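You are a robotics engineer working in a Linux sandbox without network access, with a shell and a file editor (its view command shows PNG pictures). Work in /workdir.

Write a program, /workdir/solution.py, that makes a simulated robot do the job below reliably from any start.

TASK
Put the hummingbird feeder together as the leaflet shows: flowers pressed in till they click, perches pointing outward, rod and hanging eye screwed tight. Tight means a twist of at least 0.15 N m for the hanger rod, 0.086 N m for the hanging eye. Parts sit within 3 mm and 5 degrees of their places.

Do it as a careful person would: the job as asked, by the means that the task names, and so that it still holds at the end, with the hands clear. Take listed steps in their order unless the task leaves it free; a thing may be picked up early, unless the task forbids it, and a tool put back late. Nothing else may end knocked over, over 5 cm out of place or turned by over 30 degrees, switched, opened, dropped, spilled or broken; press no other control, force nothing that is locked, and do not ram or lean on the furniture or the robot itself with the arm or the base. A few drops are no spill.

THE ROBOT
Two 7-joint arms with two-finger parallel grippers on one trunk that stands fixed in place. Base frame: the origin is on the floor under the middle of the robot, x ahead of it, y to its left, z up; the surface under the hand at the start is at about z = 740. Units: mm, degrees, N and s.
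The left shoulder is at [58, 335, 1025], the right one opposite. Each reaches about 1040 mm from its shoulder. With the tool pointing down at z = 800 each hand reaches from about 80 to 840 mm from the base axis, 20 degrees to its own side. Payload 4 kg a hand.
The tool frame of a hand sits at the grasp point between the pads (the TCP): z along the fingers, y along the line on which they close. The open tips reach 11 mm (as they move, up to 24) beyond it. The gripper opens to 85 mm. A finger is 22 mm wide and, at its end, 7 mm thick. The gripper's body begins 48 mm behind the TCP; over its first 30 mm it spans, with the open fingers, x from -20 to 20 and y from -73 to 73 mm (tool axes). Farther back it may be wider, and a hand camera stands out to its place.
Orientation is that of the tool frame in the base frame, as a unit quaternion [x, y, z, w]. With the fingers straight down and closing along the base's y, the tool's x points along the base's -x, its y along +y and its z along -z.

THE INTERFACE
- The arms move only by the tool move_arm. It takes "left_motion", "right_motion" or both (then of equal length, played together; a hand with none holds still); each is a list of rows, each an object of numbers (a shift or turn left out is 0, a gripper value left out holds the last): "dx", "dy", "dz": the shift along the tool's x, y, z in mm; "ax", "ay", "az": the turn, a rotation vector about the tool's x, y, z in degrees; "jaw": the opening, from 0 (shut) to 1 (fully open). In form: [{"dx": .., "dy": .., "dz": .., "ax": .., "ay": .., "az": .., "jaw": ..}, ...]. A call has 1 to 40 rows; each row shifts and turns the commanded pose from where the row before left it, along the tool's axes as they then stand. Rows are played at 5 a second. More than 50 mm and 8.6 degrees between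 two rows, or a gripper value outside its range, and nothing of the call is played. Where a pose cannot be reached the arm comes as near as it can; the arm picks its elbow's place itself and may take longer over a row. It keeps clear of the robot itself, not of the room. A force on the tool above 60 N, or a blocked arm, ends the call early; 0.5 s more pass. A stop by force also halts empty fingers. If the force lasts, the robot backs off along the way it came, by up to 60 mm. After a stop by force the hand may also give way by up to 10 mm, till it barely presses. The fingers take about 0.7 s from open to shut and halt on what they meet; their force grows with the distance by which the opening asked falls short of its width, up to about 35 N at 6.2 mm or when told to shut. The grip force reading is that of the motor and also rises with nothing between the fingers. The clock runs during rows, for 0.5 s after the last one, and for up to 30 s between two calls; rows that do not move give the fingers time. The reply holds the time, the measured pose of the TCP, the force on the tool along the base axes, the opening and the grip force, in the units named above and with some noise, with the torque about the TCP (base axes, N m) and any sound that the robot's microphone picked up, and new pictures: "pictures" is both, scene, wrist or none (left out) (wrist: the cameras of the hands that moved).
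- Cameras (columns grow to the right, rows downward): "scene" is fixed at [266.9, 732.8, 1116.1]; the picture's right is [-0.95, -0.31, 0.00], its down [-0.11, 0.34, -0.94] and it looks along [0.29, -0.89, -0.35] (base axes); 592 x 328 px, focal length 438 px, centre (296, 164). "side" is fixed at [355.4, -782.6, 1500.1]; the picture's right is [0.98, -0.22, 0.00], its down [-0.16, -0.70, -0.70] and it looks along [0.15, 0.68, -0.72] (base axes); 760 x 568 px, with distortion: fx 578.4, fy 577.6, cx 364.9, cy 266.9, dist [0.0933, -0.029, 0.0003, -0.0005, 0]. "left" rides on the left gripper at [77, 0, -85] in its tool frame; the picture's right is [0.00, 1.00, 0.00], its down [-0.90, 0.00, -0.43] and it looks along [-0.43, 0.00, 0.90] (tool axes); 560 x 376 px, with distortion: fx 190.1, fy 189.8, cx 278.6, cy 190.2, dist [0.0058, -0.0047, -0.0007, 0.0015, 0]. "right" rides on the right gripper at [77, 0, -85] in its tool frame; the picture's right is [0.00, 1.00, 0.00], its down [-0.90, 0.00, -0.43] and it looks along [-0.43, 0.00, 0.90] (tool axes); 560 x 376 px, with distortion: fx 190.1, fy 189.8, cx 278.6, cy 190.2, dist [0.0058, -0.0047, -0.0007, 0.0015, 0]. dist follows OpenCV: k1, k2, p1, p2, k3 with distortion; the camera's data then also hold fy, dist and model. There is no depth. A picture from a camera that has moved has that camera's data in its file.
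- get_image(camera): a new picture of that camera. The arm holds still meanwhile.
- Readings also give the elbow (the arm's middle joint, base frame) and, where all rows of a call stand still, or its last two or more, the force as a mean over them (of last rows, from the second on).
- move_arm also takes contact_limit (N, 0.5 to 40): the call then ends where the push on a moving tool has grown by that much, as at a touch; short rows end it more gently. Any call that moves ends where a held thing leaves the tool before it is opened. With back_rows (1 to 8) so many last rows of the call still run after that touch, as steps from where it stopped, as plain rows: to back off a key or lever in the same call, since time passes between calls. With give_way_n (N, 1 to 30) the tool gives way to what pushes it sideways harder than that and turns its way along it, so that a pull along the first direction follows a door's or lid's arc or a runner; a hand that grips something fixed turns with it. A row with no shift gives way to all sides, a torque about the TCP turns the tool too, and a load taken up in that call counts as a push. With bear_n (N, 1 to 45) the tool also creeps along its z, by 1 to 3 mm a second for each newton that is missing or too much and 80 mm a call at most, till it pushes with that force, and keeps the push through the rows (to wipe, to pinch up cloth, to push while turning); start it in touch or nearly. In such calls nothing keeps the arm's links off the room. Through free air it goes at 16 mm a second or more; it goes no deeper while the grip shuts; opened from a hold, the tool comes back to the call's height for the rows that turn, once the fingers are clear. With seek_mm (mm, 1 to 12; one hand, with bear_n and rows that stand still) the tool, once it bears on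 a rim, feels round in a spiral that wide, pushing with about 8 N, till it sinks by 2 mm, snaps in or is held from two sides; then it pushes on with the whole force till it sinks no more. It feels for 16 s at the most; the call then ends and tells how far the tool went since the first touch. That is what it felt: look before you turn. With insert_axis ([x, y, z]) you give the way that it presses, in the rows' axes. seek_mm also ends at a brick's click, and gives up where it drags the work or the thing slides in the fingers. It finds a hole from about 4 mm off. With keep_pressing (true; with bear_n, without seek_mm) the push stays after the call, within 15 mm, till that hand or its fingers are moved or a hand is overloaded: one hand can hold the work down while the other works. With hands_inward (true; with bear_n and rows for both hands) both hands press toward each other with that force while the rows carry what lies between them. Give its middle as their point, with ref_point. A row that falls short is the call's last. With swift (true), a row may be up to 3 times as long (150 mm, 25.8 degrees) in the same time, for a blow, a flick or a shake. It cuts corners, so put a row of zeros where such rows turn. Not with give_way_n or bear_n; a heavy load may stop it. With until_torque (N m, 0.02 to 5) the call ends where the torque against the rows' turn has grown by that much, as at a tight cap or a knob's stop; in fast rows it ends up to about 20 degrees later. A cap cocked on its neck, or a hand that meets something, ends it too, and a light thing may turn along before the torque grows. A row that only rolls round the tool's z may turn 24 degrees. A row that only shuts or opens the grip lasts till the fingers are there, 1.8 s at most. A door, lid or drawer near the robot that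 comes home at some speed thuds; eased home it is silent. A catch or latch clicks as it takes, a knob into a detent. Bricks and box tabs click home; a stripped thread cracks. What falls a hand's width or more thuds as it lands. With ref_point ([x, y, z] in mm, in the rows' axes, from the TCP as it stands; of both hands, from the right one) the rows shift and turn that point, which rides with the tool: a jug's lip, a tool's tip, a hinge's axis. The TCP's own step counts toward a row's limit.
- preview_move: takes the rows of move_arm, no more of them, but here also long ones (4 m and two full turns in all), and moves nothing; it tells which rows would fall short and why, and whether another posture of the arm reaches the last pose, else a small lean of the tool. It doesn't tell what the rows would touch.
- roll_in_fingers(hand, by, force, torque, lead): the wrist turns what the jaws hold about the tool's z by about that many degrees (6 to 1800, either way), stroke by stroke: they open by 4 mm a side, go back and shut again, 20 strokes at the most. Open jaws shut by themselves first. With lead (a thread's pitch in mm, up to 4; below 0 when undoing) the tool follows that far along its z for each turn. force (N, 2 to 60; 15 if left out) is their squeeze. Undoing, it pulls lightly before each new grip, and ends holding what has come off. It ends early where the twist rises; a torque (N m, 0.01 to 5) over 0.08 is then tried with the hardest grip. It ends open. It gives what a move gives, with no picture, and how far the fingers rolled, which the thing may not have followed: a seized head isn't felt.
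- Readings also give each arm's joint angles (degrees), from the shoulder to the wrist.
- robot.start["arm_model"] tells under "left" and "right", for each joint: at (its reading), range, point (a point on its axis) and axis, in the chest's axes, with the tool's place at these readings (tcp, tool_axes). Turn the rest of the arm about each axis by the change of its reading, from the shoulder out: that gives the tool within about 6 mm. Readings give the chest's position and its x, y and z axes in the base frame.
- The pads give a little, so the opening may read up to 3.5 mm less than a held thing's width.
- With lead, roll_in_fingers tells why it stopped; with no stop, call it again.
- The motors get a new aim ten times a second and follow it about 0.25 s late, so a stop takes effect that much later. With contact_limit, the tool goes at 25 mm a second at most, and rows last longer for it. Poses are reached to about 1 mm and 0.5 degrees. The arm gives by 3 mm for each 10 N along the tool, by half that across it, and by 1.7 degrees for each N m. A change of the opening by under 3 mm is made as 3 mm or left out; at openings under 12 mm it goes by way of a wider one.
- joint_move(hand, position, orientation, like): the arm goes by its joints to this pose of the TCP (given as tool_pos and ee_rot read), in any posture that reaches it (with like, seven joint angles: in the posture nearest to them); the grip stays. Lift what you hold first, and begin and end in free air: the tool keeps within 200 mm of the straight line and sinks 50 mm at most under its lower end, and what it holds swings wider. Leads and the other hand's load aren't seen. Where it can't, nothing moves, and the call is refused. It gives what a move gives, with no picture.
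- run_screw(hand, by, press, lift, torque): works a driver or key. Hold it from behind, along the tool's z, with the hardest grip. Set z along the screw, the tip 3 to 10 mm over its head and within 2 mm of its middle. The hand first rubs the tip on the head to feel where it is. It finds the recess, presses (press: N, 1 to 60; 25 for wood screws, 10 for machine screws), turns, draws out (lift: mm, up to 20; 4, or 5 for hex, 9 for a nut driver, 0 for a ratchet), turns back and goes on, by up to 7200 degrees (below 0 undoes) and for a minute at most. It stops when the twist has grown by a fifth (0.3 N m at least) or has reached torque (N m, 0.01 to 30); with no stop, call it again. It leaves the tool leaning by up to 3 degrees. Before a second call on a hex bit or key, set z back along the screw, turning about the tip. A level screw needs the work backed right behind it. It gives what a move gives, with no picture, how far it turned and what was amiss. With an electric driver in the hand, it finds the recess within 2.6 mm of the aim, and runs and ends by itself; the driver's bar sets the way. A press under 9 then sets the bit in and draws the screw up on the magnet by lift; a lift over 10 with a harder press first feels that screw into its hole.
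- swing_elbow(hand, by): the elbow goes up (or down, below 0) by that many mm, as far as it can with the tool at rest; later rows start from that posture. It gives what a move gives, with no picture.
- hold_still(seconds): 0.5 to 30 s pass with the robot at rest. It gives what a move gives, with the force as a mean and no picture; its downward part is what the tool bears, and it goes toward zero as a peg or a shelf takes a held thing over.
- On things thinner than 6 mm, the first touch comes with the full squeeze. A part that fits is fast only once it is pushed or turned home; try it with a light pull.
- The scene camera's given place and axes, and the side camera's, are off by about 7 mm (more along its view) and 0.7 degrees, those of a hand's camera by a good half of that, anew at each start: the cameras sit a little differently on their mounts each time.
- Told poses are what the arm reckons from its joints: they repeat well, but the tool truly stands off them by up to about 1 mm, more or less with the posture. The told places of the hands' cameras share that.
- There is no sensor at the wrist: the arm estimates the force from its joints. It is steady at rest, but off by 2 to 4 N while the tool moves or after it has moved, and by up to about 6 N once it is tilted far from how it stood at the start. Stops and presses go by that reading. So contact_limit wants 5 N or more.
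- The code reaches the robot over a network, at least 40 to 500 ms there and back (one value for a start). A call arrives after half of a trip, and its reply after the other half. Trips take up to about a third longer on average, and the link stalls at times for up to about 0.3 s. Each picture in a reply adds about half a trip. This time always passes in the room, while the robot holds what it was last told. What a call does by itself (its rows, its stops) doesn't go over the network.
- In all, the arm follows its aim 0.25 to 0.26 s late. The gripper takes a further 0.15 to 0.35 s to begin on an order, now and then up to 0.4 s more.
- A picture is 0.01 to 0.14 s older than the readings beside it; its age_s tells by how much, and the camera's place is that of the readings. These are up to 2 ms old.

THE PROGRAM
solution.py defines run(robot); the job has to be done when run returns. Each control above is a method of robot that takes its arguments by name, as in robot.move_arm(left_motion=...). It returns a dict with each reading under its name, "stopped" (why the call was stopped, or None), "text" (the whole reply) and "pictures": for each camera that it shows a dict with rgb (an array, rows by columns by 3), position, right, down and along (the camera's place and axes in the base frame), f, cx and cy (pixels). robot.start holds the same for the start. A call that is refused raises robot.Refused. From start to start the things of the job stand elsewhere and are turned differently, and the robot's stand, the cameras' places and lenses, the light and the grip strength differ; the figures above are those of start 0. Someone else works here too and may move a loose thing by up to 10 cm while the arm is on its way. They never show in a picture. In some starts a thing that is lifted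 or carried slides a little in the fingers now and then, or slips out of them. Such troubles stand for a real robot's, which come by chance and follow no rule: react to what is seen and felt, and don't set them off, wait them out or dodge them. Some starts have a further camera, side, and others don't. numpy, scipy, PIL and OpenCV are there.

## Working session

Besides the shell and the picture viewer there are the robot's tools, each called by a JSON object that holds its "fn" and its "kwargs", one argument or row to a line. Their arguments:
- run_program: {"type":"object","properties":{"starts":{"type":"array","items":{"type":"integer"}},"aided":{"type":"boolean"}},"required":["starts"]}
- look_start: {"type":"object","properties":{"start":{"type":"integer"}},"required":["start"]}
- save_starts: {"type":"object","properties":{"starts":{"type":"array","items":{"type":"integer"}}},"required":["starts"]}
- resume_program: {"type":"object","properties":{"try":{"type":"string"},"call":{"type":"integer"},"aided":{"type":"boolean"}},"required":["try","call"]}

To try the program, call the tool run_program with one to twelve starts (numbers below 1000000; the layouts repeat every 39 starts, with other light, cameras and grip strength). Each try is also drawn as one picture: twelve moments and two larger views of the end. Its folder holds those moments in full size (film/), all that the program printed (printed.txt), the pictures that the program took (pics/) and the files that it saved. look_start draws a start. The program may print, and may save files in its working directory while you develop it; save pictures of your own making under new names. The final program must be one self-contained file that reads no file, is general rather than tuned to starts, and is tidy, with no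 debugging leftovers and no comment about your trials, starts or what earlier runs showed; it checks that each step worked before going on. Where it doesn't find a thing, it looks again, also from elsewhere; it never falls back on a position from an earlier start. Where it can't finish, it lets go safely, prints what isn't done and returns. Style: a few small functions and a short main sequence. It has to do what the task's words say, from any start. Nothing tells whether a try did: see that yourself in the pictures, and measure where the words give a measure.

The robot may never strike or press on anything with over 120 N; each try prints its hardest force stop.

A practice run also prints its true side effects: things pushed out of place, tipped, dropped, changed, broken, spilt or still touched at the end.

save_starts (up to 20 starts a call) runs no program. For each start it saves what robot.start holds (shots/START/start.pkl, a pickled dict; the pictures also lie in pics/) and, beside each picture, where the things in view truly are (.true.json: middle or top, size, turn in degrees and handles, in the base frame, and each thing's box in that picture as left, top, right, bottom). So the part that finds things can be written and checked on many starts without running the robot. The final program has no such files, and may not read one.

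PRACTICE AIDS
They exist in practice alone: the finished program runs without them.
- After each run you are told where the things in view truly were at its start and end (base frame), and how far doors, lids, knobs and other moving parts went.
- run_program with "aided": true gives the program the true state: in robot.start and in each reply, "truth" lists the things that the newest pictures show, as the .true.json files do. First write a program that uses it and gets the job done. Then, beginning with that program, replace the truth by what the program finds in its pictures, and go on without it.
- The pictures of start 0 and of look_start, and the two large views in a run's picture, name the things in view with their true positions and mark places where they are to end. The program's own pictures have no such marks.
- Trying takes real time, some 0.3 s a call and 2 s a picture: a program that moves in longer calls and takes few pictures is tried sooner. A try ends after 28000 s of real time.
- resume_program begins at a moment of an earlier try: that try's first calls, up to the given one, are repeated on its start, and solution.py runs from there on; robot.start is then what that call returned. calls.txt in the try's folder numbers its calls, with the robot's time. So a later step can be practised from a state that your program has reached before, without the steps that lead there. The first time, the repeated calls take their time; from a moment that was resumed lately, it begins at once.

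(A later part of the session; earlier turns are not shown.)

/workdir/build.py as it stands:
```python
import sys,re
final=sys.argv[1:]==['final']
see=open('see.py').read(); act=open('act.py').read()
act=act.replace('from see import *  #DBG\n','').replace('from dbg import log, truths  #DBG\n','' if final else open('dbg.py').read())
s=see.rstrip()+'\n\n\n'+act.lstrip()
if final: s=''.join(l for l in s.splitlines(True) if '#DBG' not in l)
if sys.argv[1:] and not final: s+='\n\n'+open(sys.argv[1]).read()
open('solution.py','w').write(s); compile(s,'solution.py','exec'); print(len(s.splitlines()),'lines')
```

```bash
cd /workdir && sed -n 470,913p act.py
```

```text
        self.searches += 1
        views = sum(self.sweep(*((400, 600, 50), (590, 720, 30))[self.searches % 2]).values(), [])
        if self.mounted:
            self.find_feeder(views)
        self.loose = []
        self.notice(views)

    def free_goals(self, part, rest, onward=None):
        """Goals on free ground in easy reach at which a part rests this way, to be taken `onward` from there."""
        places, found = box(range(self.edge + 100, 700, 20), range(-460, 461, 20), [TABLE]), []
        room, terrain = np.minimum(open_ground(self.things(), places) - part.radius, 110), Terrain(self.things())
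        for hand in self.hands:
            place = places[np.argmax(room - 0.25 * abs(norm((places - hand.shoulder)[:, :2], axis=1) - 490)
                                     - 0.1 * abs(places[:, 1] - 150 * hand.side))]
            for yaw in part.yaws[::2] if upright(rest) else range(0, 360, 30):
                stop = Thing(part, part.lying(rot('z', yaw) @ rest, place))
                cost = 6 + min(plan(other, stop, terrain, onward).cost for other in self.hands) if onward else 0
                found += [Goal(stop.frame @ spin, cost) for spin in (part.spins if upright(rest) else [np.eye(4)])]
        return found

    def best_plan(self, things, goals):
        """The best plan for one of these things; those that lie in the feeder's way come first."""
        terrains = {thing: Terrain([other for other in self.things() if apart(other.frame, thing.frame) > 1])
                    for thing in things}
        return min((plan(hand, thing, terrains[thing], goals) for hand in self.hands for thing in things),
                   key=lambda choice: choice.cost + 0.3 * min(apart(choice.thing.frame, self.feeder), 170))

    def choose(self, wanted, goals):
        """A plan for a wanted thing: straight to a goal, or else by way of standing or lying on free ground."""
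        things = [thing for thing in wanted() if not self.overhangs(thing)]
        if not things:
            return None
        rests = [*things[0].part.rests[:2], things[0].frame[:3, :3]]
        for enough in (15, 45, 45, np.inf):
            choice = self.best_plan(things, goals)
            if choice.cost < enough:
                return choice
            if rests:
                goals = goals + self.free_goals(things[0].part, rests.pop(0), goals)

    def inspect(self, choice):
        """Look at a thing from aside, from both sides if it may be lying, and then the way it is to be taken."""
        hand, thing = self.hand, choice.thing
        tool = self.viewpoint(thing, (choice.start @ inverse(choice.hold.frame))[:3, :3])
        above = self.viewpoint(thing, hand.stance(thing.middle, hand.roll(tool))[:3, :3])
        side = np.sign((hand.aim - above)[:3, 3] @ above[:3, 1] or 1)
        asides = (120, -120) if thing.part is FLOWER or not upright(thing.frame) else [80]
        stances = [above @ pose((0, side * aside, -10)) for aside in asides]
        stances = [shifted(stance, (max(0, 230 - stance[0, 3]), 0, 0)) for stance in stances] + [tool]
        views = [self.look(stance, gap=choice.hold.gap) for stance in stances]
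        self.notice(views[::-1], thing)

    def approach(self, wanted, goals):
        """Look at a wanted thing from close by until a plan for it stands; None if there is none."""
        looked, searched = None, False
        for _ in range(6):
            choice = self.choose(wanted, goals)
            log(self.hand, 'plan', choice)  #DBG
            if not choice and searched:
                return None
            if not choice:
                self.search()
                searched = True
            elif (looked is not None and choice.hand is self.hand and choice.thing.score > 0.48
                  and norm(choice.thing.middle - looked) < 25):
                return choice
            else:
                self.use(choice.hand)
                self.inspect(choice)
                looked = choice.thing.middle
        return None

    def pick(self, choice):
        hand, part, width = self.hand, choice.thing.part, choice.hold.width
        tool = choice.start @ inverse(choice.hold.frame)
        depth = apply(choice.start, part.points)[:, 2].max() - apply(tool, hand_shape(width)[0])[:, 2].min()
        self.travel(raised(tool, depth + 5), gap=choice.hold.gap)
        if hand.lower(tool) > 2.5:
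            raise Trouble(f'the fingers met something beside the {part.name}')
        frame = inverse(hand.tool) @ choice.start
        frame = shifted(frame, (0, -apply(frame, choice.hold.point)[1], 0))
        hand.jaws(0)
        if not (2 if part is EYE else max(width - 4.5, 2)) < hand.gap < width + 2.5:
            raise Trouble(f'the fingers missed the {part.name}')
        hand.load = Load(part, frame, choice.start)

    def release(self, play=12):
        self.hand.jaws(min(85, self.hand.gap + play))
        self.hand.load = None

    def put_down(self, frame):
        """Set the load down on the table."""
        hand, part = self.hand, self.hand.load.part
        tool = frame @ inverse(hand.load.frame)
        self.travel(raised(tool, 10))
        hand.lower(raised(tool, -1.5))
        self.release(part.play)
        self.loose.append(Thing(part, frame))

    def let_go(self):
        """Put back what the hand holds, and open it."""
        if self.hand.load:
            self.put_down(self.hand.load.origin)
        else:
            self.release()

    def persist(self, action, *arguments, attempts=10):
        """Do an action; after trouble, see how things stand and try it again."""
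        for attempt in range(attempts):
            try:
                if attempt:
                    place = self.hand.aim[:3, 3]
                    self.let_go()
                    self.look_around(place)
                return action(self, *arguments)
            except (Trouble, ValueError) as trouble:  # a fit with nothing to go by raises ValueError
                log(self.hand, 'TROUBLE', trouble, '' if isinstance(trouble, Trouble) else __import__('traceback').format_exc())  #DBG
                self.hand.shunned.append(self.hand.goal)
                if attempt + 1 == attempts:
                    raise Trouble(trouble) from trouble
                print(f'Trying again: {trouble}.')


# ---------------------------------------------------------------- the steps

STROKE = 225  # degrees of screwing with one grip
TRIALS = [0 * UP] + [rot('z', 30 * k) @ (2.2 + 2 * (k % 2), 0, 0) for k in (*range(0, 12, 2), *range(1, 12, 2))]


def best_site(bench, here, things):
    """Where both hands reach the feeder, clear of things and of the edge, and how much better that is than here."""
    places = np.r_[[here], box(range(max(340, bench.edge + 100), 620, 10), range(-200, 201, 10), [TABLE])]
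    room = np.min([open_ground([thing], places) + {COVER: 50, LEAFLET: -15}.get(thing.part, 0) for thing in things], 0)
    spans = np.array([norm((places - hand.shoulder)[:, :2], axis=1) for hand in bench.hands])
    merit = (np.minimum(room, 140) - np.maximum(spans.max(0) - 610, 0) - 0.02 * norm(places - here, axis=1)
             - 0.3 * np.maximum(bench.edge + 200 - places[:, 0], 0))
    log(bench.hand, 'site', places[0], merit[0], places[merit.argmax()], merit.max())  #DBG
    return [Goal(pose(places[merit.argmax()]) @ spin) for spin in SPINS], merit.max() - merit[0]


def move_feeder(bench):
    """Carry the feeder by its top to other free ground."""
    bowl, mounted = Thing(BOWL, bench.feeder @ UNDER_COVER), bench.mounted
    pieces = [apply(inverse(bowl.frame), piece) for thing in bench.built() for piece in thing.pieces]
    grip = Grip(max(piece[:, 2].max() for piece in pieces) - 3, 6, [4], range(0, 360, 30), [0])
    whole = Thing(Part('feeder', 'red', pieces, [grip], fold=1), bowl.frame)
    choice = bench.best_plan([whole], best_site(bench, bowl.frame[:3, 3], [bowl] + bench.fixed + bench.loose)[0])
    log(bench.hand, 'move feeder', choice)  #DBG
    if choice.hold:
        bench.use(choice.hand)
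        bench.refit(bench.look(whole.frame @ inverse(choice.hold.frame) @ pose((0, 0, -25)), gap=38))
        bench.pick(choice._replace(start=bench.feeder @ UNDER_COVER))
        bench.mounted = []
        try:
            bench.put_down(choice.goal.frame)
        finally:
            bench.mounted = mounted
        bench.feeder = bench.loose.pop().frame @ inverse(UNDER_COVER)
        bench.look_around(bowl.middle)


def fetch(bench, wanted, goals):
    """Get one of the things that `wanted()` lists into the hand, so that it can be brought to one of the goals.
    Tells which goal, or None if there is no way."""
    for _ in range(6):
        choice = bench.approach(wanted, goals)
        if not choice:
            return None
        bench.pick(choice)
        bench.loose.remove(choice.thing)
        if any(choice.goal is goal for goal in goals):
            return choice.goal
        bench.put_down(choice.goal.frame)
    raise Trouble(f'the {choice.thing.part.name} would not stand up')


def move_loose(bench, thing, goals):
    """Move a loose thing to one of the goals on the table, if there is a way."""
    def same():
        return sorted(bench.found(thing.part), key=lambda seen: apart(seen.frame, thing.frame))[:1]

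    goal = fetch(bench, same, goals)
    if goal:
        bench.put_down(goal.frame)


def make_way(bench, part):
    """Move away what is nearest to a part that cannot be taken; the feeder may hide one that is not seen."""
    nearest = bench.built()[0]
    for stuck in bench.found(part)[:1]:
        others = bench.built() + [other for other in bench.loose if other.part is not part and other.score > 0.6]
        nearest = min(others, key=lambda other: open_ground([other], stuck.middle[None]))
    log(bench.hand, 'make way', bench.found(part), nearest)  #DBG
    if nearest in bench.loose:
        move_loose(bench, nearest, bench.free_goals(nearest.part, nearest.frame[:3, :3]))
    else:
        move_feeder(bench)


def site_bowl(bench):
    """Have the bowl stand where both hands reach it and the feeder has room."""
    for bowl in bench.found(BOWL)[:1]:
        goals, gain = best_site(bench, bowl.frame[:3, 3], bench.things(bowl))
        if gain > 15:
            move_loose(bench, bowl, goals)
    if not bench.found(BOWL):
        bench.search()
        raise Trouble('the bowl was not found')
    bowl = bench.found(BOWL)[0]
    bench.loose.remove(bowl)
    bench.feeder, bench.mounted = bowl.frame @ inverse(UNDER_COVER), [(BOWL, UNDER_COVER)]


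def insert(bench, step, seat):
    """Bring the load over its seat and lower it until it rests there, feeling round for the way in."""
    hand, part = bench.hand, step.part

    def tool(height, aside=0):
        return shifted(bench.feeder @ seat @ inverse(hand.load.frame), UP * height + aside)

    lookout = tool(step.entry + 18)
    if part is COVER:  # it hides the bowl from above
        lookout = lookout @ pose((-30, 170 * np.sign((hand.aim - lookout)[:3, 3] @ lookout[:3, 1] or 1), 0))
    view = bench.look(lookout)
    bench.refit(view)
    held = hand.tool @ hand.load.frame  #DBG
    fitted, support = refine([view], part, held, (2, 0, 2, 0, 5, 0), hand.tool[:3, :3], spans=(3, 2, 1.5))  #DBG
    log(hand, 'held', part.name, view.match(part, held), view.match(part, fitted), support, view.shows(part, held), untwist(inverse(hand.tool) @ fitted @ inverse(hand.load.frame)), Thing(part, held).middle, lean(hand.tool))  #DBG
    if part is COVER:
        bench.travel(tool(step.entry + 18))
    for aside in TRIALS:
        hand.go(at_least(hand.aim, tool(step.entry + 3)[2, 3]), tool(step.entry + 3, aside))
        if part is PERCH:  # the feeder would tip before a miss is felt
            hand.lower(tool(step.entry - 5, aside))
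            hand.play([{}], look=True)
            if bench.refit(hand.view()) > 2.5:
                break
        hand.lower(tool(0.5 if part is PERCH else -4, aside))
        height = (hand.tool - tool(0))[2, 3]
        log(hand, 'inserted', part.name, height, aside)  #DBG
        if height < -2.8:
            break
        if height < step.proud + 2.5:
            if part is COVER:
                bench.feeder = pose(bench.feeder[:3, 3], rot('z', heading((hand.tool @ hand.load.frame)[:3, 0])))
            hand.load = None
            return
    raise Trouble(f'the {part.name} did not go in')


def leave(bench, seat):
    bench.release()


def press_flower(bench, seat):
    """Push the flower home with the shut finger tips."""
    hand = bench.hand
    bench.release()
    top = hand.stance(apply(bench.feeder @ seat, UP * (19.8 + tip_reach(0))), hand.roll(hand.aim))
    bench.travel(raised(top, 6))
    hand.jaws(0)
    for force in (25, 38):
        hand.play([{}] * 7, bear_n=force)
        height = (hand.tool - top)[2, 3]
        hand.go(raised(top, 6 + force / 4))
        log(hand, 'pressed', height, hand.heard)  #DBG
        if -3 < height < (2 if 'snap' in hand.heard else 0.7):
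            return
    raise Trouble('a flower did not click')


def check_perch(bench, seat):
    bench.release()
    view = bench.look(bench.viewpoint(Thing(PERCH, bench.feeder @ seat), bench.hand.aim[:3, :3]))
    bench.refit(view)
    perch = confirm([view], Thing(PERCH, bench.feeder @ seat))
    log(bench.hand, 'perch', untwist(inverse(bench.feeder @ seat) @ perch.frame), perch.score)  #DBG
    if perch.score < 0.35 or not bench.sits(perch, seat):
        raise Trouble('a perch does not sit on its peg')


def screwing(degrees):
    """Rows that screw in, slowly lest a jolt swing the perches."""
    return [{'az': 45 / 7}] * (degrees * 7 // 45) + [{}]


def stroke(hand, degrees, force):
    """Screw in while pressing, and let go; tells the tool's height under the push."""
    hand.play([{}] * 3, bear_n=force)
    hand.play(screwing(degrees))
    height = hand.tool[2, 3]
    hand.lift_off(force, 38)
    return height


def turn_back(bench, height, degrees):
    """Centre the open fingers on the feeder, ready for a stroke; tells how far the feeder has turned."""
    hand = bench.hand
    tool = hand.stance(apply(bench.feeder, UP * height), 180 + hand.side * degrees / 2)
    if apart(hand.aim, tool) > 8:
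        bench.travel(tool, gap=38)
    hand.go(tool, look=True)
    view = hand.view()
    spin = bench.spin(view)
    bench.feeder = bench.feeder @ pose(axes=rot('z', spin))
    bench.refit(view)
    hand.go(pose(apply(bench.feeder, UP * (height - 2)), hand.aim[:3, :3]))
    return spin


def screw_rod(bench, seat):
    """Turn the rod by its collar with the palm on its top until it sinks no more, then hard."""
    hand, palm, heights = bench.hand, seat[2, 3] + 128.5 - 48, [20] * 3
    if hand.gap < 10:
        stroke(hand, STROKE, 8)
    for _ in range(18):
        spin = turn_back(bench, palm + heights[-1] + 7, STROKE)
        seated = pose(apply(bench.feeder, UP * palm), hand.aim[:3, :3])
        touched = hand.lower(raised(seated, -4)) > 2
        hand.jaws(0)
        if not (touched and 14 < hand.gap < 20):
            raise Trouble('the rod does not stand on the stud')
        if heights[-1] < 1.2 and (abs(spin) > 15 or heights[-3] - heights[-1] < 0.5):
            stroke(hand, 90, 30)
            turn_back(bench, palm + 20, 0)
            return
        heights.append(stroke(hand, STROKE, 14) - seated[2, 3])
        log(hand, 'rod', heights[-1])  #DBG
    raise Trouble('the rod does not screw down')


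def turns_along(bench):
    """Screw on by an eighth of a turn; tells whether the whole feeder has turned with the hand."""
    bench.hand.play(screwing(45), look=True)
    log(bench.hand, 'eye', bench.spin(bench.hand.view()), truths(bench.hand))  #DBG
    return abs(bench.spin(bench.hand.view())) > 14


def screw_eye(bench, seat):
    """Turn the eye until the whole feeder, pressed on the table, turns along."""
    hand, ring = bench.hand, seat[2, 3] + 18 + tip_reach(4.2)
    for degrees in (STROKE, 360 - STROKE) * 8:  # the way back is half a turn, to meet the ring's plane again
        if hand.gap > 10:
            turn_back(bench, ring + 3, degrees)
            hand.jaws(0)
        if not 2 < hand.gap < 10:
            raise Trouble('the eye does not sit on the rod')
        hand.play([{}] * 3, bear_n=10)
        tight = any(turns_along(bench) for _ in range(degrees // 45))
        hand.lift_off(10, 38)
        if tight:
            turn_back(bench, ring + 30, 0)
            return
    raise Trouble('the eye does not screw down')


def swung_perches(bench):
    """The seats of the perches that do not point straight outward, as seen from two sides."""
    seats, swings = bench.taken(PERCH), {}
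    for roll in (270, 90) if bench.hand.roll(bench.hand.aim) > 180 else (90, 270):
        view = bench.look(bench.hand.stance(apply(bench.feeder, UP * 200), roll), gap=85)
        bench.refit(view)
        for k, seat in enumerate(seats):
            frame, support = refine([view], PERCH, bench.feeder @ seat, (3, 3, 0, 0, 0, 10))
            swing = heading((inverse(bench.feeder @ seat) @ frame)[:3, 0])
            swings[k] = max(swings.get(k, (0, 0)), (support * view.shows(PERCH, frame), swing))
    log(bench.hand, 'swings', *swings.values())  #DBG
    if min(swings.values())[0] < 0.4:
        raise Trouble('a perch was not seen on its peg')
    return [seats[k] for k, (_, swing) in swings.items() if abs(swing) > 3.5]


def square_perches(bench):
    """Check that the perches still point outward, and pinch those square that have swung."""
    seats = swung_perches(bench)
    for seat in seats:
        perch = Thing(PERCH, bench.feeder @ seat)
        choice = bench.best_plan([perch], [Goal(perch.frame)])
        if choice.hold:
            bench.use(choice.hand)
            bench.refit(bench.look(bench.viewpoint(perch, (perch.frame @ inverse(choice.hold.frame))[:3, :3])))
            bench.pick(choice._replace(start=bench.feeder @ seat))
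            bench.release()
    if seats and swung_perches(bench):
        raise Trouble('a perch does not point outward')


def mount(bench, step):
    """Put one part on its seat, unless it is there already, and finish it off."""
    part = step.part
    seats = [seat for seat in step.seats if not any(seat is other for other in bench.taken(part))]
    there = [(thing, seat) for thing in bench.found(part) for seat in seats if bench.sits(thing, seat)]
    if there:
        thing, seat = there[0]
        bench.loose.remove(thing)
    else:
        feeder, spins = bench.feeder, part.spins if part is PERCH else SPINS
        goal = fetch(bench, lambda: bench.found(part)[:len(seats)],
                     [Goal(feeder @ seat @ spin, 0, seat, step.lean, step.roll) for seat in seats for spin in spins])
        if not goal:
            make_way(bench, part)
            raise Trouble(f'found no way to take the {part.name}')
        seat, bench.hand.heard = goal.seat, ''
        insert(bench, step, inverse(feeder) @ goal.frame)
    bench.mounted.append((part, seat))
    try:
        bench.persist(step.finish, seat, attempts=4 if part in (ROD, EYE) else 1)
    except Trouble:
        bench.mounted.pop()
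        bench.loose.append(Thing(part, raised(bench.feeder @ seat, step.proud / 2)))
        raise


def around(place, count=1):
    return [pose(axes=rot('z', 90 * k)) @ pose(place) for k in range(count)]


STEPS = (
    Step(COVER, around((0, 0, 0)), 47, 0, leave, 21),
    Step(FLOWER, around((47, 0, 13), 4), 9, 2, press_flower),
    Step(PERCH, around((86.5, 0, 11), 4), 15, 2, check_perch),
    Step(WASHER, around((0, 0, 29)), 18, 0, leave),
    Step(ROD, around((0, 0, 37)), 10, 6, screw_rod, 1, STROKE / 2),
    Step(MOAT, around((0, 0, 127)), 39, 0, leave),
    Step(EYE, around((0, 0, 157)), 9, 3, screw_eye, 1, STROKE / 2),
)


def run(robot):
    bench, todo = Bench(robot), [step for step in STEPS for _ in step.seats]
    try:
        bench.persist(Bench.survey, attempts=2)
        bench.persist(site_bowl)
        while todo:
            bench.persist(mount, todo[0])
            todo.pop(0)
        bench.persist(square_perches, attempts=3)
        print('The feeder is put together.')
    except Trouble as trouble:
        print(f'Not done: {trouble}. Parts left:', ', '.join(step.part.name for step in todo) or 'none')
        with suppress(Trouble):
            bench.let_go()
    with suppress(Trouble):
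        bench.park()
```

```bash
cd /workdir && cat see.py
```

```text
"""Puts the hummingbird feeder together: cover, flowers, perches, washer, rod, moat and eye.

The parts are found by fitting models to their outlines in the pictures of the hand cameras.
Grasps and paths are planned over a height map of all that stands on the table.
Poses are 4 x 4 matrices in the base frame; a part's origin is the middle of its foot.
"""
from collections import namedtuple
from contextlib import suppress
from copy import copy
from functools import cached_property, lru_cache
from itertools import product

import cv2
import numpy as np
from scipy.optimize import least_squares
from scipy.spatial import KDTree
from scipy.spatial.transform import Rotation

TABLE = 740.0
UP = np.array([0.0, 0.0, 1.0])
norm, inverse = np.linalg.norm, np.linalg.inv


class Trouble(Exception):
    """A step did not work."""


# ---------------------------------------------------------------- geometry

def rot(axis, degrees):
    """Rotation matrix about 'x', 'y', 'z' or a unit vector."""
    if isinstance(axis, str):
        axis = np.eye(3)['xyz'.index(axis)]
    return cv2.Rodrigues(np.radians(degrees) * np.asarray(axis, float))[0]


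def pose(place=(0, 0, 0), axes=np.eye(3)):
    frame = np.eye(4)
    frame[:3, :3], frame[:3, 3] = axes, place
    return frame


def apply(frame, points):
    return np.asarray(points, float) @ frame[:3, :3].T + frame[:3, 3]


def shifted(frame, shift):
    return pose(frame[:3, 3] + shift, frame[:3, :3])


def raised(frame, height):
    return shifted(frame, UP * height)


def at_least(frame, height):
    return raised(frame, max(0, height - frame[2, 3]))


def twist(six):
    """The pose for a shift (mm) and a rotation vector (degrees)."""
    return pose(six[:3], cv2.Rodrigues(np.radians(np.asarray(six[3:], float)))[0])


def untwist(frame):
    return np.r_[frame[:3, 3], Rotation.from_matrix(frame[:3, :3]).as_rotvec(degrees=True)]


def heading(vector):
    return np.degrees(np.arctan2(vector[..., 1], vector[..., 0]))


def upright(frame):
    return frame[2, 2] > 0.99


def apart(a, b):
    """The level distance between two poses."""
    return norm(a[:2, 3] - b[:2, 3])


def lathe(*profile, at=(0, 0), sides=32):
    """Points of a convex body of revolution, given as (radius, height) pairs."""
    a = np.arange(sides) * 2 * np.pi / sides
    return np.concatenate([np.c_[at[0] + r * np.cos(a), at[1] + r * np.sin(a), np.full(sides, z)]
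                           for r, z in profile])


def box(xs, ys, zs):
    return np.array(list(product(xs, ys, zs)), float)


def fourfold(*pieces):
    return [piece @ rot('z', 90 * k).T for k in range(4) for piece in pieces]


def torus(radius, thick, height, sides=16):
    """An upright ring in the x-z plane, as convex pieces."""
    section = lathe((thick, 0), at=(radius, 0), sides=8)
    cuts = [section @ rot('y', 360 * k / sides).T + [0, 0, height] for k in range(sides + 1)]
    return [np.r_[a, b] for a, b in zip(cuts, cuts[1:])]


# ---------------------------------------------------------------- the parts

SPINS = np.array([pose(axes=rot('z', yaw)) for yaw in range(0, 360, 10)])
ASLANT = range(-175, 180, 10)

# A way to take a part: across `width` at `height` and `ahead` of its axis, the tips one of `depths` beyond that point.
# `yaws` turn the closing line about the part's axis, `leans` turn the tool about the closing line.
Grip = namedtuple('Grip', 'height width depths yaws leans ahead', defaults=((90, 270), range(-180, 180, 10), 0))


class Part:
    """A shape of convex pieces that looks the same `fold` times in a turn about its axis.
    `rests` are the ways it can lie, as (tilt, spin); the first is half way between up and down.
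    `play` is how much wider than a grip the fingers open to pass it."""

    def __init__(self, name, colour, pieces, grips=(), rests=(), fold=36, hue=None, play=12):
        self.name, self.colour, self.pieces, self.grips = name, colour, pieces, grips
        self.hue, self.play = hue, play
        self.points = np.concatenate(pieces)
        self.radius = norm(self.points[:, :2], axis=1).max()
        self.middle = np.array([0, 0, self.points[:, 2].max() / 2])
        self.rests = [np.eye(3)] + [rot('x', tilt) @ rot('z', spin) for tilt, spin in rests]
        self.yaws = range(0, 360 // fold, 10)
        self.spins = SPINS[::36 // fold]

    def lying(self, axes, place, floor=TABLE):
        """The pose on a floor with these axes, the middle over a place."""
        return pose((*(place[:2] - (axes @ self.middle)[:2]), floor - (self.points @ axes[2]).min()), axes)


BOWL = Part('bowl', 'white', [lathe((50, 0), (66, 11), (69.5, 24), (69.6, 37), sides=64),
                              lathe((3.7, 37), (3.7, 64), (2.7, 76), sides=12)],
            [Grip(52, 7.4, [11], leans=(0, -10, 10, -20, 20))])
COVER = Part('cover', 'red', [lathe((75.3, 0.5), (75.3, 10.8), sides=72), lathe((16, 11), (16, 29))]
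             + fourfold(box((60, 97.9), (-9.5, 9.5), (6.1, 10.8)), box((83.2, 89.8), (-3.3, 3.3), (11, 26)),
                        lathe((9, 11), (9, 22), at=(47, 0), sides=12)),
             [Grip(21, 32, (8, 5), [45], (0, -10, 10, -20, 20))], fold=4)
FLOWER = Part('flower', 'gold', [lathe((2.8, 0), (3.8, 3), (3.8, 12), sides=12),
                                 lathe((12.3, 11), (12.7, 19), (12, 19.8))],
              [Grip(15.5, 25.4, (5, 3, 0)), Grip(5.5, 7.6, [4])], [(90, 0), (50, 0), (180, 0)], hue=48)
PERCH = Part('perch', 'green', [box((-8, 8), (-8, 8), (0, 16)), box((8, 37), (-2.75, 2.75), (0.5, 5)),
                                lathe((1.3, -20.8), (2.65, -18.6), (2.65, 18.6), (1.3, 20.8), sides=10)
                                @ rot('x', 90).T + [37.5, 0, 2.65]],
             [Grip(9, 16, (6, 3, 0, -3), (0, 180)), Grip(11, 16, (4, 1, -2), leans=ASLANT),
              Grip(3, 5.5, [2], (0, 180), [0], ahead=21.5)],
             [(60, -90), (160, -90), (90, 16), (-90, -16), (90, 90)], fold=1)
WASHER = Part('washer', 'black', [lathe((12.4, 0), (12.9, 0.5), (12.9, 7.5), (12.4, 8))],
              [Grip(4, 25.8, (2, 0))], [(90, 0)])
ROD = Part('rod', 'gold', [lathe((11.4, 0), (12.4, 1), (12.4, 14.2), (11.4, 15.2)),
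                           lathe((3.7, 15), (3.7, 87), sides=12), lathe((8.7, 87), (8.7, 90)),
                           lathe((2.7, 90), (2.7, 128.5), sides=12)],
           [Grip(109, 5.4, (16, 8), leans=range(-40, 41, 10)), Grip(45, 7.4, (7, 4))], [(93, 0)], hue=41, play=26)
MOAT = Part('moat', 'red', [lathe((24.2, 0), (26.9, 2.8), (26.9, 25.5), (26.2, 26.2), sides=48),
                            lathe((7, 26), (7, 30), sides=12)], [Grip(18, 53.8, [8])], [(90, 0), (169, 0)])
EYE = Part('eye', 'gold', [lathe((10.7, 0), (11.7, 1), (11.7, 12.6), (11.2, 13.2)),
                           lathe((8, 13), (5, 16), sides=12)] + torus(11.9, 2.1, 27.4),
           [Grip(27.4, 4.2, [10.4], [0], [0]), Grip(27.4, 28, (8, 4), leans=ASLANT),
            Grip(7, 23.4, (7, 4), leans=ASLANT)],
           [(90, 0), (90, 45), (90, -45), (90, 90), (108, 0)], fold=2, hue=41)
RACK = Part('rack', 'wood', [box((-115, 115), (-20, 20), (0, 8))]
            + [lathe((8.7, 8), (8.7, 20), at=(x, 0), sides=12) for x in (-90, -30, 30, 90)], fold=2)
LEAFLET = Part('leaflet', 'white', [np.r_[box([k * 13.5], (-210, 210), [k * 26.5]),
                                          box([k * 13.5 + 13.5], (-210, 210), [k * 26.5 + 26.5])]
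                                    for k in range(10)])
PADS = Part('pads', 'black', [box((-11, 9), (42.5 * side, 46 * side), (-2, 10)) for side in (1, -1)])
LOOSE = (COVER, BOWL, MOAT, PERCH, WASHER, ROD, EYE, FLOWER)

# Per colour: hue range, least saturation and brightness, and the mix of R, G and B that falls across its outline.
Colour = namedtuple('Colour', 'hues saturation value mix')
COLOURS = {
    'red': Colour((-40, 12), 0.2, 0.04, (1, -1, 0)),
    'wood': Colour((12, 31), 0.25, 0.04, (1, 0, -1)),
    'gold': Colour((32, 66), 0.30, 0.17, (0, 1, -1)),
    'green': Colour((75, 195), 0.10, 0.04, (-1, 0, 0)),
    'white': Colour((195, 290), 0.07, 0.4, (-0.7, 0, 1)),
    'black': Colour((-60, 300), 0.0, 0.04, (-1, 0, 0)),
}


def tip_reach(gap):
    """How far the finger tips stand beyond the TCP at an opening."""
    return np.sqrt(57.15 ** 2 - (gap / 2 - 5.5) ** 2) - 32.5


def gripper_pieces(gap):
    """The gripper as convex pieces in the tool frame."""
    tip, y = tip_reach(gap), gap / 2
    finger = [np.r_[box((-11, 11), (y, y + 7.5), (tip - 38, tip)), box((-8, 8), (y + 13,), (tip - 38, tip - 25))],
              box((-14, 14), (y + 1, y + 28), (tip - 55, tip - 38)),
              np.r_[box((-20, 20), (y, y + 14), (tip - 50, tip - 40)), box((-20, 20), (5, 20), (-90, -75))],
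              np.r_[box((-14, 14), (y + 18, y + 31), (tip - 55, tip - 42)),
                    box((-14, 14), (y / 1.6 + 28, y / 1.6 + 47), (-95, -80))]]
    return finger + [piece * [1, -1, 1] for piece in finger] + [
        box((-20, 20), (-40, 40), (-70, -48)), lathe((40, -68), (40, -75), sides=16)]


# ---------------------------------------------------------------- pictures

CAMERA = pose((77, 0, -85), rot('y', -25.4) @ rot('z', 90))


def on_table(places):
    return (abs(places[..., 0] - 590) < 400) & (abs(places[..., 1] + 60) < 690)


def near(mask, pixels):
    return cv2.dilate(np.uint8(mask), np.ones((2 * pixels + 1,) * 2)) > 0


class View:
    """An undistorted picture of a hand camera, in which the table is neutral grey."""

    def __init__(self, picture, mount, gap):
        self.focal = np.array([picture['f'], picture.get('fy', picture['f'])])
        self.centre = np.array([picture['cx'], picture['cy']])
        lens = np.array([[self.focal[0], 0, self.centre[0]], [0, self.focal[1], self.centre[1]], [0, 0, 1]])
        self.shape = picture['rgb'].shape[:2]
        maps = cv2.initUndistortRectifyMap(lens, np.array(picture.get('dist', [0.0] * 5), float), None, lens,
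                                           self.shape[::-1], cv2.CV_32FC1)
        rgb = cv2.remap(np.float32(picture['rgb']), *maps, cv2.INTER_CUBIC, borderMode=cv2.BORDER_REPLICATE)
        axes = Rotation.from_matrix(np.array([picture[k] for k in ('right', 'down', 'along')]).T).as_matrix()
        self.told = pose(picture['position'], axes)
        self.mount_at(mount)
        self.free = np.zeros(self.shape, bool)
        self.free[2:-2, 2:-2] = True
        self.free = self.without(gripper_pieces(gap), self.told @ inverse(CAMERA)).free
        self.rgb = cv2.GaussianBlur(rgb / self.table_colour(np.maximum(cv2.blur(rgb, (5, 5)), 1)), (0, 0), 0.6)
        self.cache = {}

    def mount_at(self, mount):
        self.frame = self.told @ mount
        self.back = inverse(self.frame)

    def table_colour(self, rgb):
        """The table's colour at each pixel; its tint drifts smoothly with shade and glare."""
        pixels = np.indices(self.shape)[::-1].transpose(1, 2, 0)
        u, v = np.float32((pixels - self.centre) / self.shape[::-1] * 2).transpose(2, 0, 1)
        terms = np.dstack([u ** 0, u, v, u * u, u * v, v * v])
        plain = self.free & (rgb.min(2) > 0.55 * rgb.max(2)) & (rgb.max(2) > 35) & (rgb[..., 2] < 0.97 * rgb[..., 0])
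        plain = (plain & on_table(self.cast(pixels, TABLE)))[::6, ::6]
        plain |= plain.sum() < 60
        seen, basis = rgb[::6, ::6][plain], terms[::6, ::6][plain]
        tint = np.log(seen / seen[:, 1:2])
        drift = np.vstack([np.median(tint, 0), np.zeros((5, 3))])
        for _ in range(4):
            weighted = basis.T / (1 + (norm(tint - basis @ drift, axis=1) / 0.04) ** 4)
            drift = np.linalg.solve(weighted @ basis + np.diag([1e-3, 4, 4, 8, 8, 8]), weighted @ tint)
        return np.float32(np.median(seen[:, 1]) * np.exp(terms @ drift))

    def project(self, points):
        local = apply(self.back, points)
        return local[..., :2] / np.maximum(local[..., 2:], 8.0) * self.focal + self.centre

    def cast(self, pixels, height):
        """Where the rays through pixels meet the level plane at a height."""
        flat = (np.asarray(pixels, float) - self.centre) / self.focal
        ray = np.concatenate([flat, np.ones_like(flat[..., :1])], -1) @ self.frame[:3, :3].T
        return self.frame[:3, 3] + ray * (height - self.frame[2, 3]) / np.minimum(ray[..., 2:], -0.02)

    def range(self, frame):
        return norm(frame[:3, 3] - self.frame[:3, 3])

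    def paint(self, pieces, frame, fine=1, corner=(0, 0), shape=None):
        """A body's silhouette, in the whole picture or in a window of it."""
        mask = np.zeros(np.multiply(self.shape if shape is None else shape, fine), np.uint8)
        pixels = (self.project(apply(frame, np.concatenate(pieces))) - corner + 0.5) * fine - 0.5
        pixels = np.int32(np.round(np.clip(pixels, -2e3 * fine, 2e3 * fine) * 8))
        for piece in np.split(pixels, np.cumsum([len(piece) for piece in pieces])[:-1]):
            cv2.fillConvexPoly(mask, cv2.convexHull(piece), 1, shift=3)
        return mask

    def without(self, pieces, frame):
        """The view with what a body hides left out."""
        view = copy(self)
        view.free = self.free & ~near(self.paint(pieces, frame), 2)
        return view

    def past(self, things, place, colour=None):
        """The view without those pieces of things that may hide a place, or run together with a colour there."""
        eye, front = self.frame[:3, 3], []
        for thing in things:
            front += [piece for piece in thing.pieces if thing.part.colour == colour
                      or piece[:, 2].max() > place[2] and norm(piece - eye, axis=1).min() < norm(place - eye)]
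        return self.without(front, pose()) if front else self

    def sample(self, layer, points):
        """A layer's values where points appear, and zero where they are out of sight."""
        u, v = np.moveaxis(np.int32(np.clip(self.project(points).round(), 0, np.subtract(self.shape[::-1], 1))), -1, 0)
        return layer[v, u] * self.free[v, u]

    def shows(self, part, frame):
        """The share of a part that is in sight."""
        return self.sample(self.free, apply(frame, part.points)).mean()

    def mask(self, colour):
        if colour not in self.cache:
            hue, saturation, value = cv2.split(cv2.cvtColor(np.maximum(self.rgb, 1e-3), cv2.COLOR_RGB2HSV))
            (low, high), least, darkest, _ = COLOURS[colour]
            mask = ((hue - low) % 360 <= high - low) & (saturation >= least)
            if colour in ('green', 'black'):
                shade = value / cv2.blur(cv2.morphologyEx(value, cv2.MORPH_CLOSE, np.ones((71, 71))), (9, 9))
                green = (self.rgb[..., 1] > 1.15 * self.rgb[..., 0]) & (self.rgb[..., 1] > self.rgb[..., 2])
                mask &= shade < 0.85 if colour == 'green' else (shade < 0.5) & (saturation < 0.35) & ~green
            if colour == 'green':  # glare on it is bluish, and red behind it bleeds into its edges
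                mask |= near(mask & green, 7) & (self.rgb[..., 1:] > self.rgb[..., :1] * (1.07, 1.14)).all(2)
                mask |= near(mask, 1) & near(self.mask('red'), 2) & (self.rgb[..., 1] > 0.65 * self.rgb[..., 0])
< truncated 59 characters >n as wood, but comes in thin strips
                wood = self.mask('wood')
                mask |= wood > near(cv2.morphologyEx(wood, cv2.MORPH_OPEN, np.ones((6, 6))), 4)
            self.cache[colour] = np.uint8(mask & (value > darkest))
        return self.cache[colour]

    def layers(self, colour):
        """The colour's contrast channel and its softened mask."""
        if (colour, 'layers') not in self.cache:
            self.cache[colour, 'layers'] = (self.rgb @ np.float32(COLOURS[colour].mix),
                                            cv2.GaussianBlur(np.float32(self.mask(colour)), (0, 0), 1.0))
        return self.cache[colour, 'layers']

    def patches(self, colour):
        """A label for each patch of a colour."""
        mask = self.mask(colour) & self.free
        return cv2.connectedComponents(cv2.morphologyEx(mask, cv2.MORPH_CLOSE, np.ones((3, 3))))[1] * mask

    def match(self, part, frame):
        """How well a part's silhouette and the patches of its colour under it cover each other."""
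        labels, body = self.patches(part.colour), (self.paint(part.pieces, frame) > 0) & self.free
        both = body & (labels > 0)
        if not both.any():
            return 0.0
        share = both.sum() / (body | np.isin(labels, np.unique(labels[both]))).sum()
        red, green, blue = self.rgb[both].mean(0)
        return share * (1 - min(0.3, 0.03 * abs(60 * (green - blue) / (red - blue) - part.hue)) if part.hue else 1)


def outline(view, pieces, frame):
    """Points of a body's visible outline (in its own frame), their pixels and outward normals."""
    points, normals = [], []
    for piece in pieces:
        pixels = view.project(apply(frame, piece))
        hull = cv2.convexHull(np.float32(pixels), returnPoints=False)[:, 0]
        sides = pixels[np.roll(hull, -1)] - pixels[hull]
        length = norm(sides, axis=1) + 1e-9
        along = np.arange(0.75, min(length.sum(), 3000), 1.5)
        k = np.searchsorted(np.cumsum(length), along)
        share = (1 - (np.cumsum(length)[k] - along) / length[k])[:, None]
        points.append(piece[hull[k]] * (1 - share) + piece[np.roll(hull, -1)[k]] * share)
        normals.append(sides[k][:, ::-1] * [1, -1] / length[k, None])
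    points, normals = np.concatenate(points), np.concatenate(normals)
    pixels = view.project(apply(frame, points))
    keep = view.sample(view.free, apply(frame, points))
    if keep.any():
        corner = np.floor(pixels[keep].min(0)) - 4
        body = view.paint(pieces, frame, 3, corner, np.int32(pixels[keep].max(0) - corner + 5)[::-1])
        for out in (0.9, 2.2):
            probe = np.int32((pixels[keep] + out * normals[keep] - corner + 0.5) * 3)
            keep[keep] = body[probe[:, 1], probe[:, 0]] == 0
    return points[keep], pixels[keep], normals[keep]


def find_edges(view, colour, pixels, normals, span):
    """How far along the normals the colour's edge lies, and whether there is one."""
    contrast, inside = view.layers(colour)
    steps = np.arange(-span - 2, span + 2.01, 0.5)
    where = np.float32(pixels[:, None] + steps[:, None] * normals[:, None])
    profile = cv2.remap(contrast, where, None, cv2.INTER_CUBIC, borderMode=cv2.BORDER_REPLICATE)
    member = cv2.remap(inside, where, None, cv2.INTER_LINEAR)
    fall = profile[:, 2:-4] - profile[:, 4:-2]
    rank = fall[:, 1:] * np.clip(member[:, 1:-6] - 0.6 * member[:, 7:], 0, 1) / (1 + (steps[4:-3] / span) ** 2)
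    k, rows = rank[:, :-1].argmax(1) + 2, np.arange(len(pixels))
    fall = np.pad(fall, ((0, 0), (1, 1)), 'edge')
    k = np.clip(k + np.argmax([fall[rows, k + d] for d in (-1, 0, 1)], 0) - 1, 1, fall.shape[1] - 2)
    before, peak, after = (fall[rows, k + d] for d in (-1, 0, 1))
    nudge = np.clip(0.5 * (before - after) / np.minimum(before - 2 * peak + after, -1e-6), -1, 1)
    return steps[k + 2] + 0.5 * nudge, rank.max(1) > 0.008


def fit(sightings, place, spread, spans=(6, 4, 2.5, 1.5, 1.5)):
    """Move models onto their outlines. `sightings` are (view, part) pairs, and `place(x, k)` gives
    the pose in sighting k for the parameters x, which are expected within `spread` of zero.
    Returns x and, for each sighting, the share of the outline that lies on an edge."""
    spread = np.asarray(spread, float)
    x, loose, support = np.zeros(len(spread)), spread > 0, np.zeros(len(sightings))
    for span in spans:
        slopes, misses = [np.zeros((0, loose.sum()))], [np.zeros(0)]
        for k, (view, part) in enumerate(sightings):
            points, pixels, normals = outline(view, part.pieces, place(x, k))
            if len(points) < 6:
                continue
            miss, seen = find_edges(view, part.colour, pixels, normals, span)
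            support[k] = np.mean(seen & (abs(miss) < 1.3))
            slope = [((view.project(apply(place(x + 0.01 * unit, k), points)) - pixels) * normals).sum(1) / 0.01
                     for unit in np.eye(len(x))[loose]]
            slopes.append(np.transpose(slope)[seen])
            misses.append(miss[seen])
        slope, miss, step = np.concatenate(slopes), np.concatenate(misses), np.zeros(loose.sum())
        stiffness = spread[loose] ** -2
        for _ in range(4):
            weighted = slope.T / (1 + ((miss - slope @ step) / (0.45 * span)) ** 2)
            step = np.linalg.solve(weighted @ slope + np.diag(stiffness), weighted @ miss - stiffness * x[loose])
        x[loose] += step
    return x, support


SLIDING, PROPPED = (9, 9, 0, 0, 0, 12), (9, 9, 6, 12, 12, 12)


def refine(views, part, frame, spread=SLIDING, axes=np.eye(3), **options):
    """Fit one part's pose; `spread` is its freedom along and about `axes` (mm, degrees)."""
    pivot = pose(apply(frame, part.middle), axes)
    rest = inverse(pivot) @ frame
    x, support = fit([(view, part) for view in views], lambda x, k: pivot @ twist(x) @ rest, spread, **options)
    return pivot @ twist(x) @ rest, support.mean()


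# ---------------------------------------------------------------- finding things

class Thing:
    """A part somewhere, and how well the pictures bear that out."""

    def __init__(self, part, frame, score=1.0):
        self.part, self.frame, self.score = part, frame, score
        self.middle = apply(frame, part.middle)

    @cached_property
    def pieces(self):
        return [apply(self.frame, piece) for piece in self.part.pieces]

    def clashes(self, other):
        return norm((self.middle - other.middle)[:2]) < (17 if self.part.colour == other.part.colour else 12)


def best(things):
    return max(things, key=lambda thing: thing.score)


def ranked(things):
    return sorted(things, key=lambda thing: -thing.score)


def guesses(view, part, patch, floor):
    """Poses of a part on a floor that match a patch of pixels: the best for each way of lying."""
    corner = np.maximum(patch.min(0) - 25, 0)
    shape = (np.minimum(patch.max(0) + 25, view.shape[::-1]) - corner)[::-1]
    free = view.free[corner[1]:, corner[0]:][:shape[0], :shape[1]]
    centre, found = patch.mean(0), []
    for rest in part.rests:
        matches = []
        for yaw in part.yaws if abs(rest[2, 2]) > 0.99 else range(0, 360, 20):
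            frame = part.lying(rot('z', yaw) @ rest, view.cast(centre, floor + 12), floor)
            for _ in range(3):
                body = view.paint(part.pieces, frame, 1, corner, shape) & free
                area = body.sum()
                if not 0.3 < area / len(patch) < 3:
                    break
                both = body[tuple((patch - corner).T[::-1])].sum()
                matches.append(Thing(part, frame, both / (area + len(patch) - both)))
                drawn = np.argwhere(body).mean(0)[::-1] + corner
                frame = shifted(frame, view.cast(centre, floor + 12) - view.cast(drawn, floor + 12))
            if not matches:
                break
        found += [best(matches)] if matches else []
    return [thing for thing in found if thing.score > 0.4 and view.shows(part, thing.frame) > 0.6]


def confirm(views, guess, spread=SLIDING):
    """Fit a guess to the nearest views that show it, and rate the result."""
    part, frame = guess.part, guess.frame
    views = sorted((view for view in views if view.shows(part, frame) > 0.6), key=lambda view: view.range(frame))[:3]
    if not views:
        return Thing(part, frame, 0)
    for _ in range(1 + (spread is PROPPED)):
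        frame, support = refine(views, part, frame, spread)
    score = np.mean([view.match(part, frame) for view in views]) * support + 0.04 * upright(frame)
    if spread is PROPPED:
        sunk = max(TABLE - apply(frame, part.points)[:, 2].min(), 0)
        frame, score = raised(frame, sunk), score - 0.07 - 0.03 * sunk - (len(views) < 2)
    return Thing(part, frame, score)


def detect(view, views, colour, parts, known):
    """The things that explain the patches of a colour in a view, borne out by `views`."""
    things, labels = [], view.patches(colour)
    areas = np.bincount(labels.ravel())
    decks = [(thing.pieces[0][:, 2].max(), view.paint(thing.pieces[:1], pose()))
             for thing in known if thing.part in (COVER, RACK)]
    for thing in known:
        if thing.part.colour in (colour, 'white'):
            covered = sum(deck for _, deck in decks) * (thing.part is BOWL)
            labels[near(view.paint(thing.pieces, pose()), 3) > covered] = 0
    for label in np.flatnonzero(np.bincount(labels.ravel(), minlength=len(areas))[1:] > 20 + 0.1 * areas[1:]) + 1:
        patch = np.argwhere(labels == label)[:, ::-1]
        floors = [TABLE] + [floor for floor, deck in decks if deck[labels == label].mean() > 0.5]
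        place = view.cast(patch.mean(0), floors[-1] + 20)
        if not on_table(place):
            continue
        clear = view.past(known, place, colour)
        rivals = ranked(guess for part in parts if part.colour == colour
                        for floor in floors for guess in guesses(clear, part, patch, floor))
        if rivals:
            clear = [each.past(known, place, colour) for each in views if each.sample(each.free, place) or each is view]
            rivals = ranked(confirm(clear, guess) for guess in rivals[:6])
            if len(views) > 1 and rivals[0].score < 0.75:
                rivals += [confirm(clear, rival, PROPPED) for rival in rivals[:3]]
            things.append(best(rivals))
    return things


def gather(views, parts, known, expected=()):
    """The things that the views show besides the known ones; of rival readings the best is kept."""
    things = []

    def enter(thing):
        rivals = [other for other in things + known if thing.clashes(other)]
        if thing.score > 0.4 and on_table(thing.middle) and all(
                thing.score > other.score and other not in known for other in rivals):
            things[:] = [other for other in things if other not in rivals] + [thing]

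    def scan(colour, sure):
        for view in views:
            for thing in detect(view, views, colour, parts, known + [thing for thing in things if thing.score > sure]):
                enter(thing)

    for colour in dict.fromkeys(part.colour for part in parts):
        scan(colour, 0.8)
        for thing in expected:
            if thing.part.colour == colour:
                beside = known + [other for other in expected if other is not thing]
                enter(confirm([view.past(beside, thing.middle, colour) for view in views], thing))
        scan(colour, 0.5)  # beside what has been found
    return things


def find_leaflet(views):
    """The leaflet's pose: the one that covers most paper and least else."""
    probes = box((-1.5, -0.5, 0.5, 1.5, 3, 5), np.linspace(-272.5, 272.5, 23), [0])
    probes = probes @ [[13.5, 0, 26.5], [0, 1, 0], [0, 0, 0]]
    inside = (probes[:, 0] > 0) & (abs(probes[:, 1]) < 210)
    probes[:, 2] = np.maximum(probes[:, 2], 0)
    frames = [pose((x, y, TABLE), rot('z', yaw))
              for x, y, yaw in product(range(650, 1000, 15), range(-300, 301, 25), range(-20, 21, 5))]
    points = np.array([apply(frame, probes) for frame in frames])
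    paper = sum(view.sample(np.int32(view.mask('white') | view.mask('red')), points) for view in views)
    other = sum(np.int32(view.sample(view.free, points)) for view in views) - paper
    votes = np.where(inside, paper - 2 * other, -paper).sum(1)
    return refine(views, LEAFLET, frames[np.argmax(votes)], (20, 20, 0, 0, 0, 4), spans=(16, 12, 8, 5, 3))[0]


def find_edge(views):
    """The x at which the table begins."""
    xs = np.arange(150, 450, 10)
    points = box(xs, range(-400, 401, 20), [TABLE]).reshape(len(xs), -1, 3)
    beyond = sum(view.sample(np.int32(view.mask('wood') | view.mask('black') | view.mask('white')) - 0.5, points)
                 for view in views).sum(1)
    return xs[beyond >= 0].max(initial=150) + 10


def pads_seen(view):
    """The pixel at which a view shows the middle between the open pads."""
    view, tool = copy(view), view.told @ inverse(CAMERA)
    view.free = np.pad(np.ones(np.subtract(view.shape, 2), bool), 1)
    return view.project(refine([view], PADS, tool, (5, 5, 5, 0, 0, 0), tool[:3, :3], spans=(5, 3, 2, 1.5))[0][:3, 3])


def calibrate(views, known):
    """Find how a camera sits on its mount: its views have to agree on where things stand,
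    and to show the fingers where they are."""
    seen = [(view, thing) for view, colour in product(views, COLOURS)
            for thing in detect(view, [view], colour, LOOSE, known)
            if upright(thing.frame) and thing.score > 0.55 and view.shows(thing.part, thing.frame) > 0.8]
    column = None
    for tolerance in (30, 8):
        middles = np.array([thing.middle for _, thing in seen])
        pixels = [view.project(middle) for (view, _), middle in zip(seen, middles)]
        weight = np.array([(250 / view.range(thing.frame)) ** 2 * thing.score for view, thing in seen])
        same = np.array([[a.part is b.part and apart(a.frame, b.frame) < tolerance for _, b in seen] for _, a in seen])
        average = same * weight ** 2 / (same @ weight ** 2)[:, None]

        def misfit(six):
            for view in views:
                view.mount_at(twist(six))
            places = np.array([view.cast(pixel, z) for (view, _), pixel, z in zip(seen, pixels, middles[:, 2])])
            middle = views[0].project((views[0].told @ inverse(CAMERA))[:3, 3])[0]
            return np.r_[((places - average @ places)[:, :2] * weight[:, None]).ravel(),
                         six / [30, 30, 50, 2, 2, 2], [middle - (column or middle)] * 20]

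        six = least_squares(misfit, np.zeros(6), loss='soft_l1', f_scale=0.4).x
        misfit(six)
        column = np.median([pads_seen(view)[0] for view in views])
        seen = [(view, confirm([view], Thing(thing.part, shifted(thing.frame, view.cast(pixel, middle[2]) - middle))))
                for (view, thing), pixel, middle in zip(seen, pixels, middles)]
    return twist(six)
```

```bash
cd /workdir && cat dbg.py && python build.py && ls runs | tail -15 && ls runs/$(ls runs | tail -1) && cat runs/$(ls runs | tail -1)/printed.txt | head -20
```

```text
import numpy as _np, time as _time
_np.set_printoptions(precision=2,suppress=True,linewidth=200)
_T0=_time.time()
def _f(x):
    n=type(x).__name__
    if n=='Thing': return f"{x.part.name}{x.frame[:3,3].round(1)} y{_np.degrees(_np.arctan2(x.frame[1,0],x.frame[0,0])):.0f} t{_np.degrees(_np.arccos(min(1,x.frame[2,2]))):.0f} s{x.score:.2f}"
    if n=='Plan' and not x.hold: return 'no plan'
    if n=='Plan':
        t=x.start@_np.linalg.inv(x.hold.frame); g=x.goal.frame
        return f"cost {x.cost:.1f} {x.hand.name} {_f(x.thing)} w{x.hold.width} hc{x.hold.cost:.1f} lean {_np.degrees(_np.arccos(min(1,-t[2,2]))):.0f} roll {x.hand.roll(t):.0f} -> {g[:3,3].round()} t{_np.degrees(_np.arccos(min(1,g[2,2]))):.0f} {'seat' if x.goal.seat is not None else 'ground'}"
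    if isinstance(x,(list,tuple)): return '['+'; '.join(map(_f,x))+']'
    if isinstance(x,float): return f'{x:.2f}'
    return str(x)
def log(h,tag,*a):
    r=h.reply; s=f"[{r['clock']}|{_time.time()-_T0:.0f}] {h.name[0]} {tag} "+' '.join(map(_f,a))
    if tag=='play':
        s+=f" p={h.tool[:3,3]} roll={h.roll(h.tool):.0f} gap={h.gap} F={r[h.name+'_force']} Tz={r[h.name+'_torque'][2]} q7={r[h.name+'_joint angles'][6]} {r.get('heard') or ''} {(r['stopped'] or '')[:110]}"
        if 'seek_mm' in s or 'short' in r['text']: s+=' TEXT '+' '.join(l for l in r['text'].split('\n') if not l.startswith(('left_','right_','chest','clock')))[:400]
        if r.get('truth') and h.load: s+=' TRUTH '+str([(t['centre'],t['yaw'],t['tilt']) for t in r['truth'] if h.load.part.name in t['name'] and _np.linalg.norm(_np.array(t['centre'])-h.tool[:3,3])<90])
        elif r.get("truth") and "bear_n" in s: s+=" "+truths(h)
    if tag=='plan' and a[0] and a[0].hold and r.get('truth'):
        th=a[0].thing; s+=f' MID {th.middle.round()} TRUTH '+str([(t['centre'],t['yaw'],t['tilt']) for t in r['truth'] if th.part.name in t['name'] and _np.linalg.norm(_np.array(t['centre'])-th.middle)<40])
    open('log.txt','a').write(s+'\n')
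def truths(h):
    T=h.reply.get('truth') or []; c=[t for t in T if 'cover' in t['name']]
    if not c: return ''
    c=c[0]; near=[t for t in T if _np.hypot(t['centre'][0]-c['centre'][0],t['centre'][1]-c['centre'][1])<125]
    return f"TRUE cover {c['centre']} y{(c['yaw']-45)%90} t{c['tilt']} perch {[(t['yaw']-c['yaw']+90)%90-45 for t in near if 'perch' in t['name']]} "+' '.join(f"{t['name'].split()[-1]}{t['centre']}y{t['yaw']}" for t in near if t['name'].split()[-1] in('rod','eye'))
1535 lines
029_start18
030_start18
031_start18
032_start43
032_start44
032_start46
032_start47
032_start48
032_start49
032_start50
032_start51
032_start53
032_start55
032_start56
032_start58
calls.txt
film
film.png
log.txt
pics
printed.txt
solution.py
Trying again: a part slipped out of the fingers.
Trying again: a part slipped out of the fingers.
Trying again: a part slipped out of the fingers.
Trying again: a part slipped out of the fingers.
Trying again: found no way to take the perch.
Trying again: a part slipped out of the fingers.
Trying again: found no way to take the perch.
Trying again: found no way to take the perch.
Trying again: found no way to take the perch.
Trying again: found no way to take the perch.
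Trying again: found no way to take the perch.
Trying again: a part slipped out of the fingers.
Not done: found no way to take the perch. Parts left: perch, washer, rod, moat, eye
```

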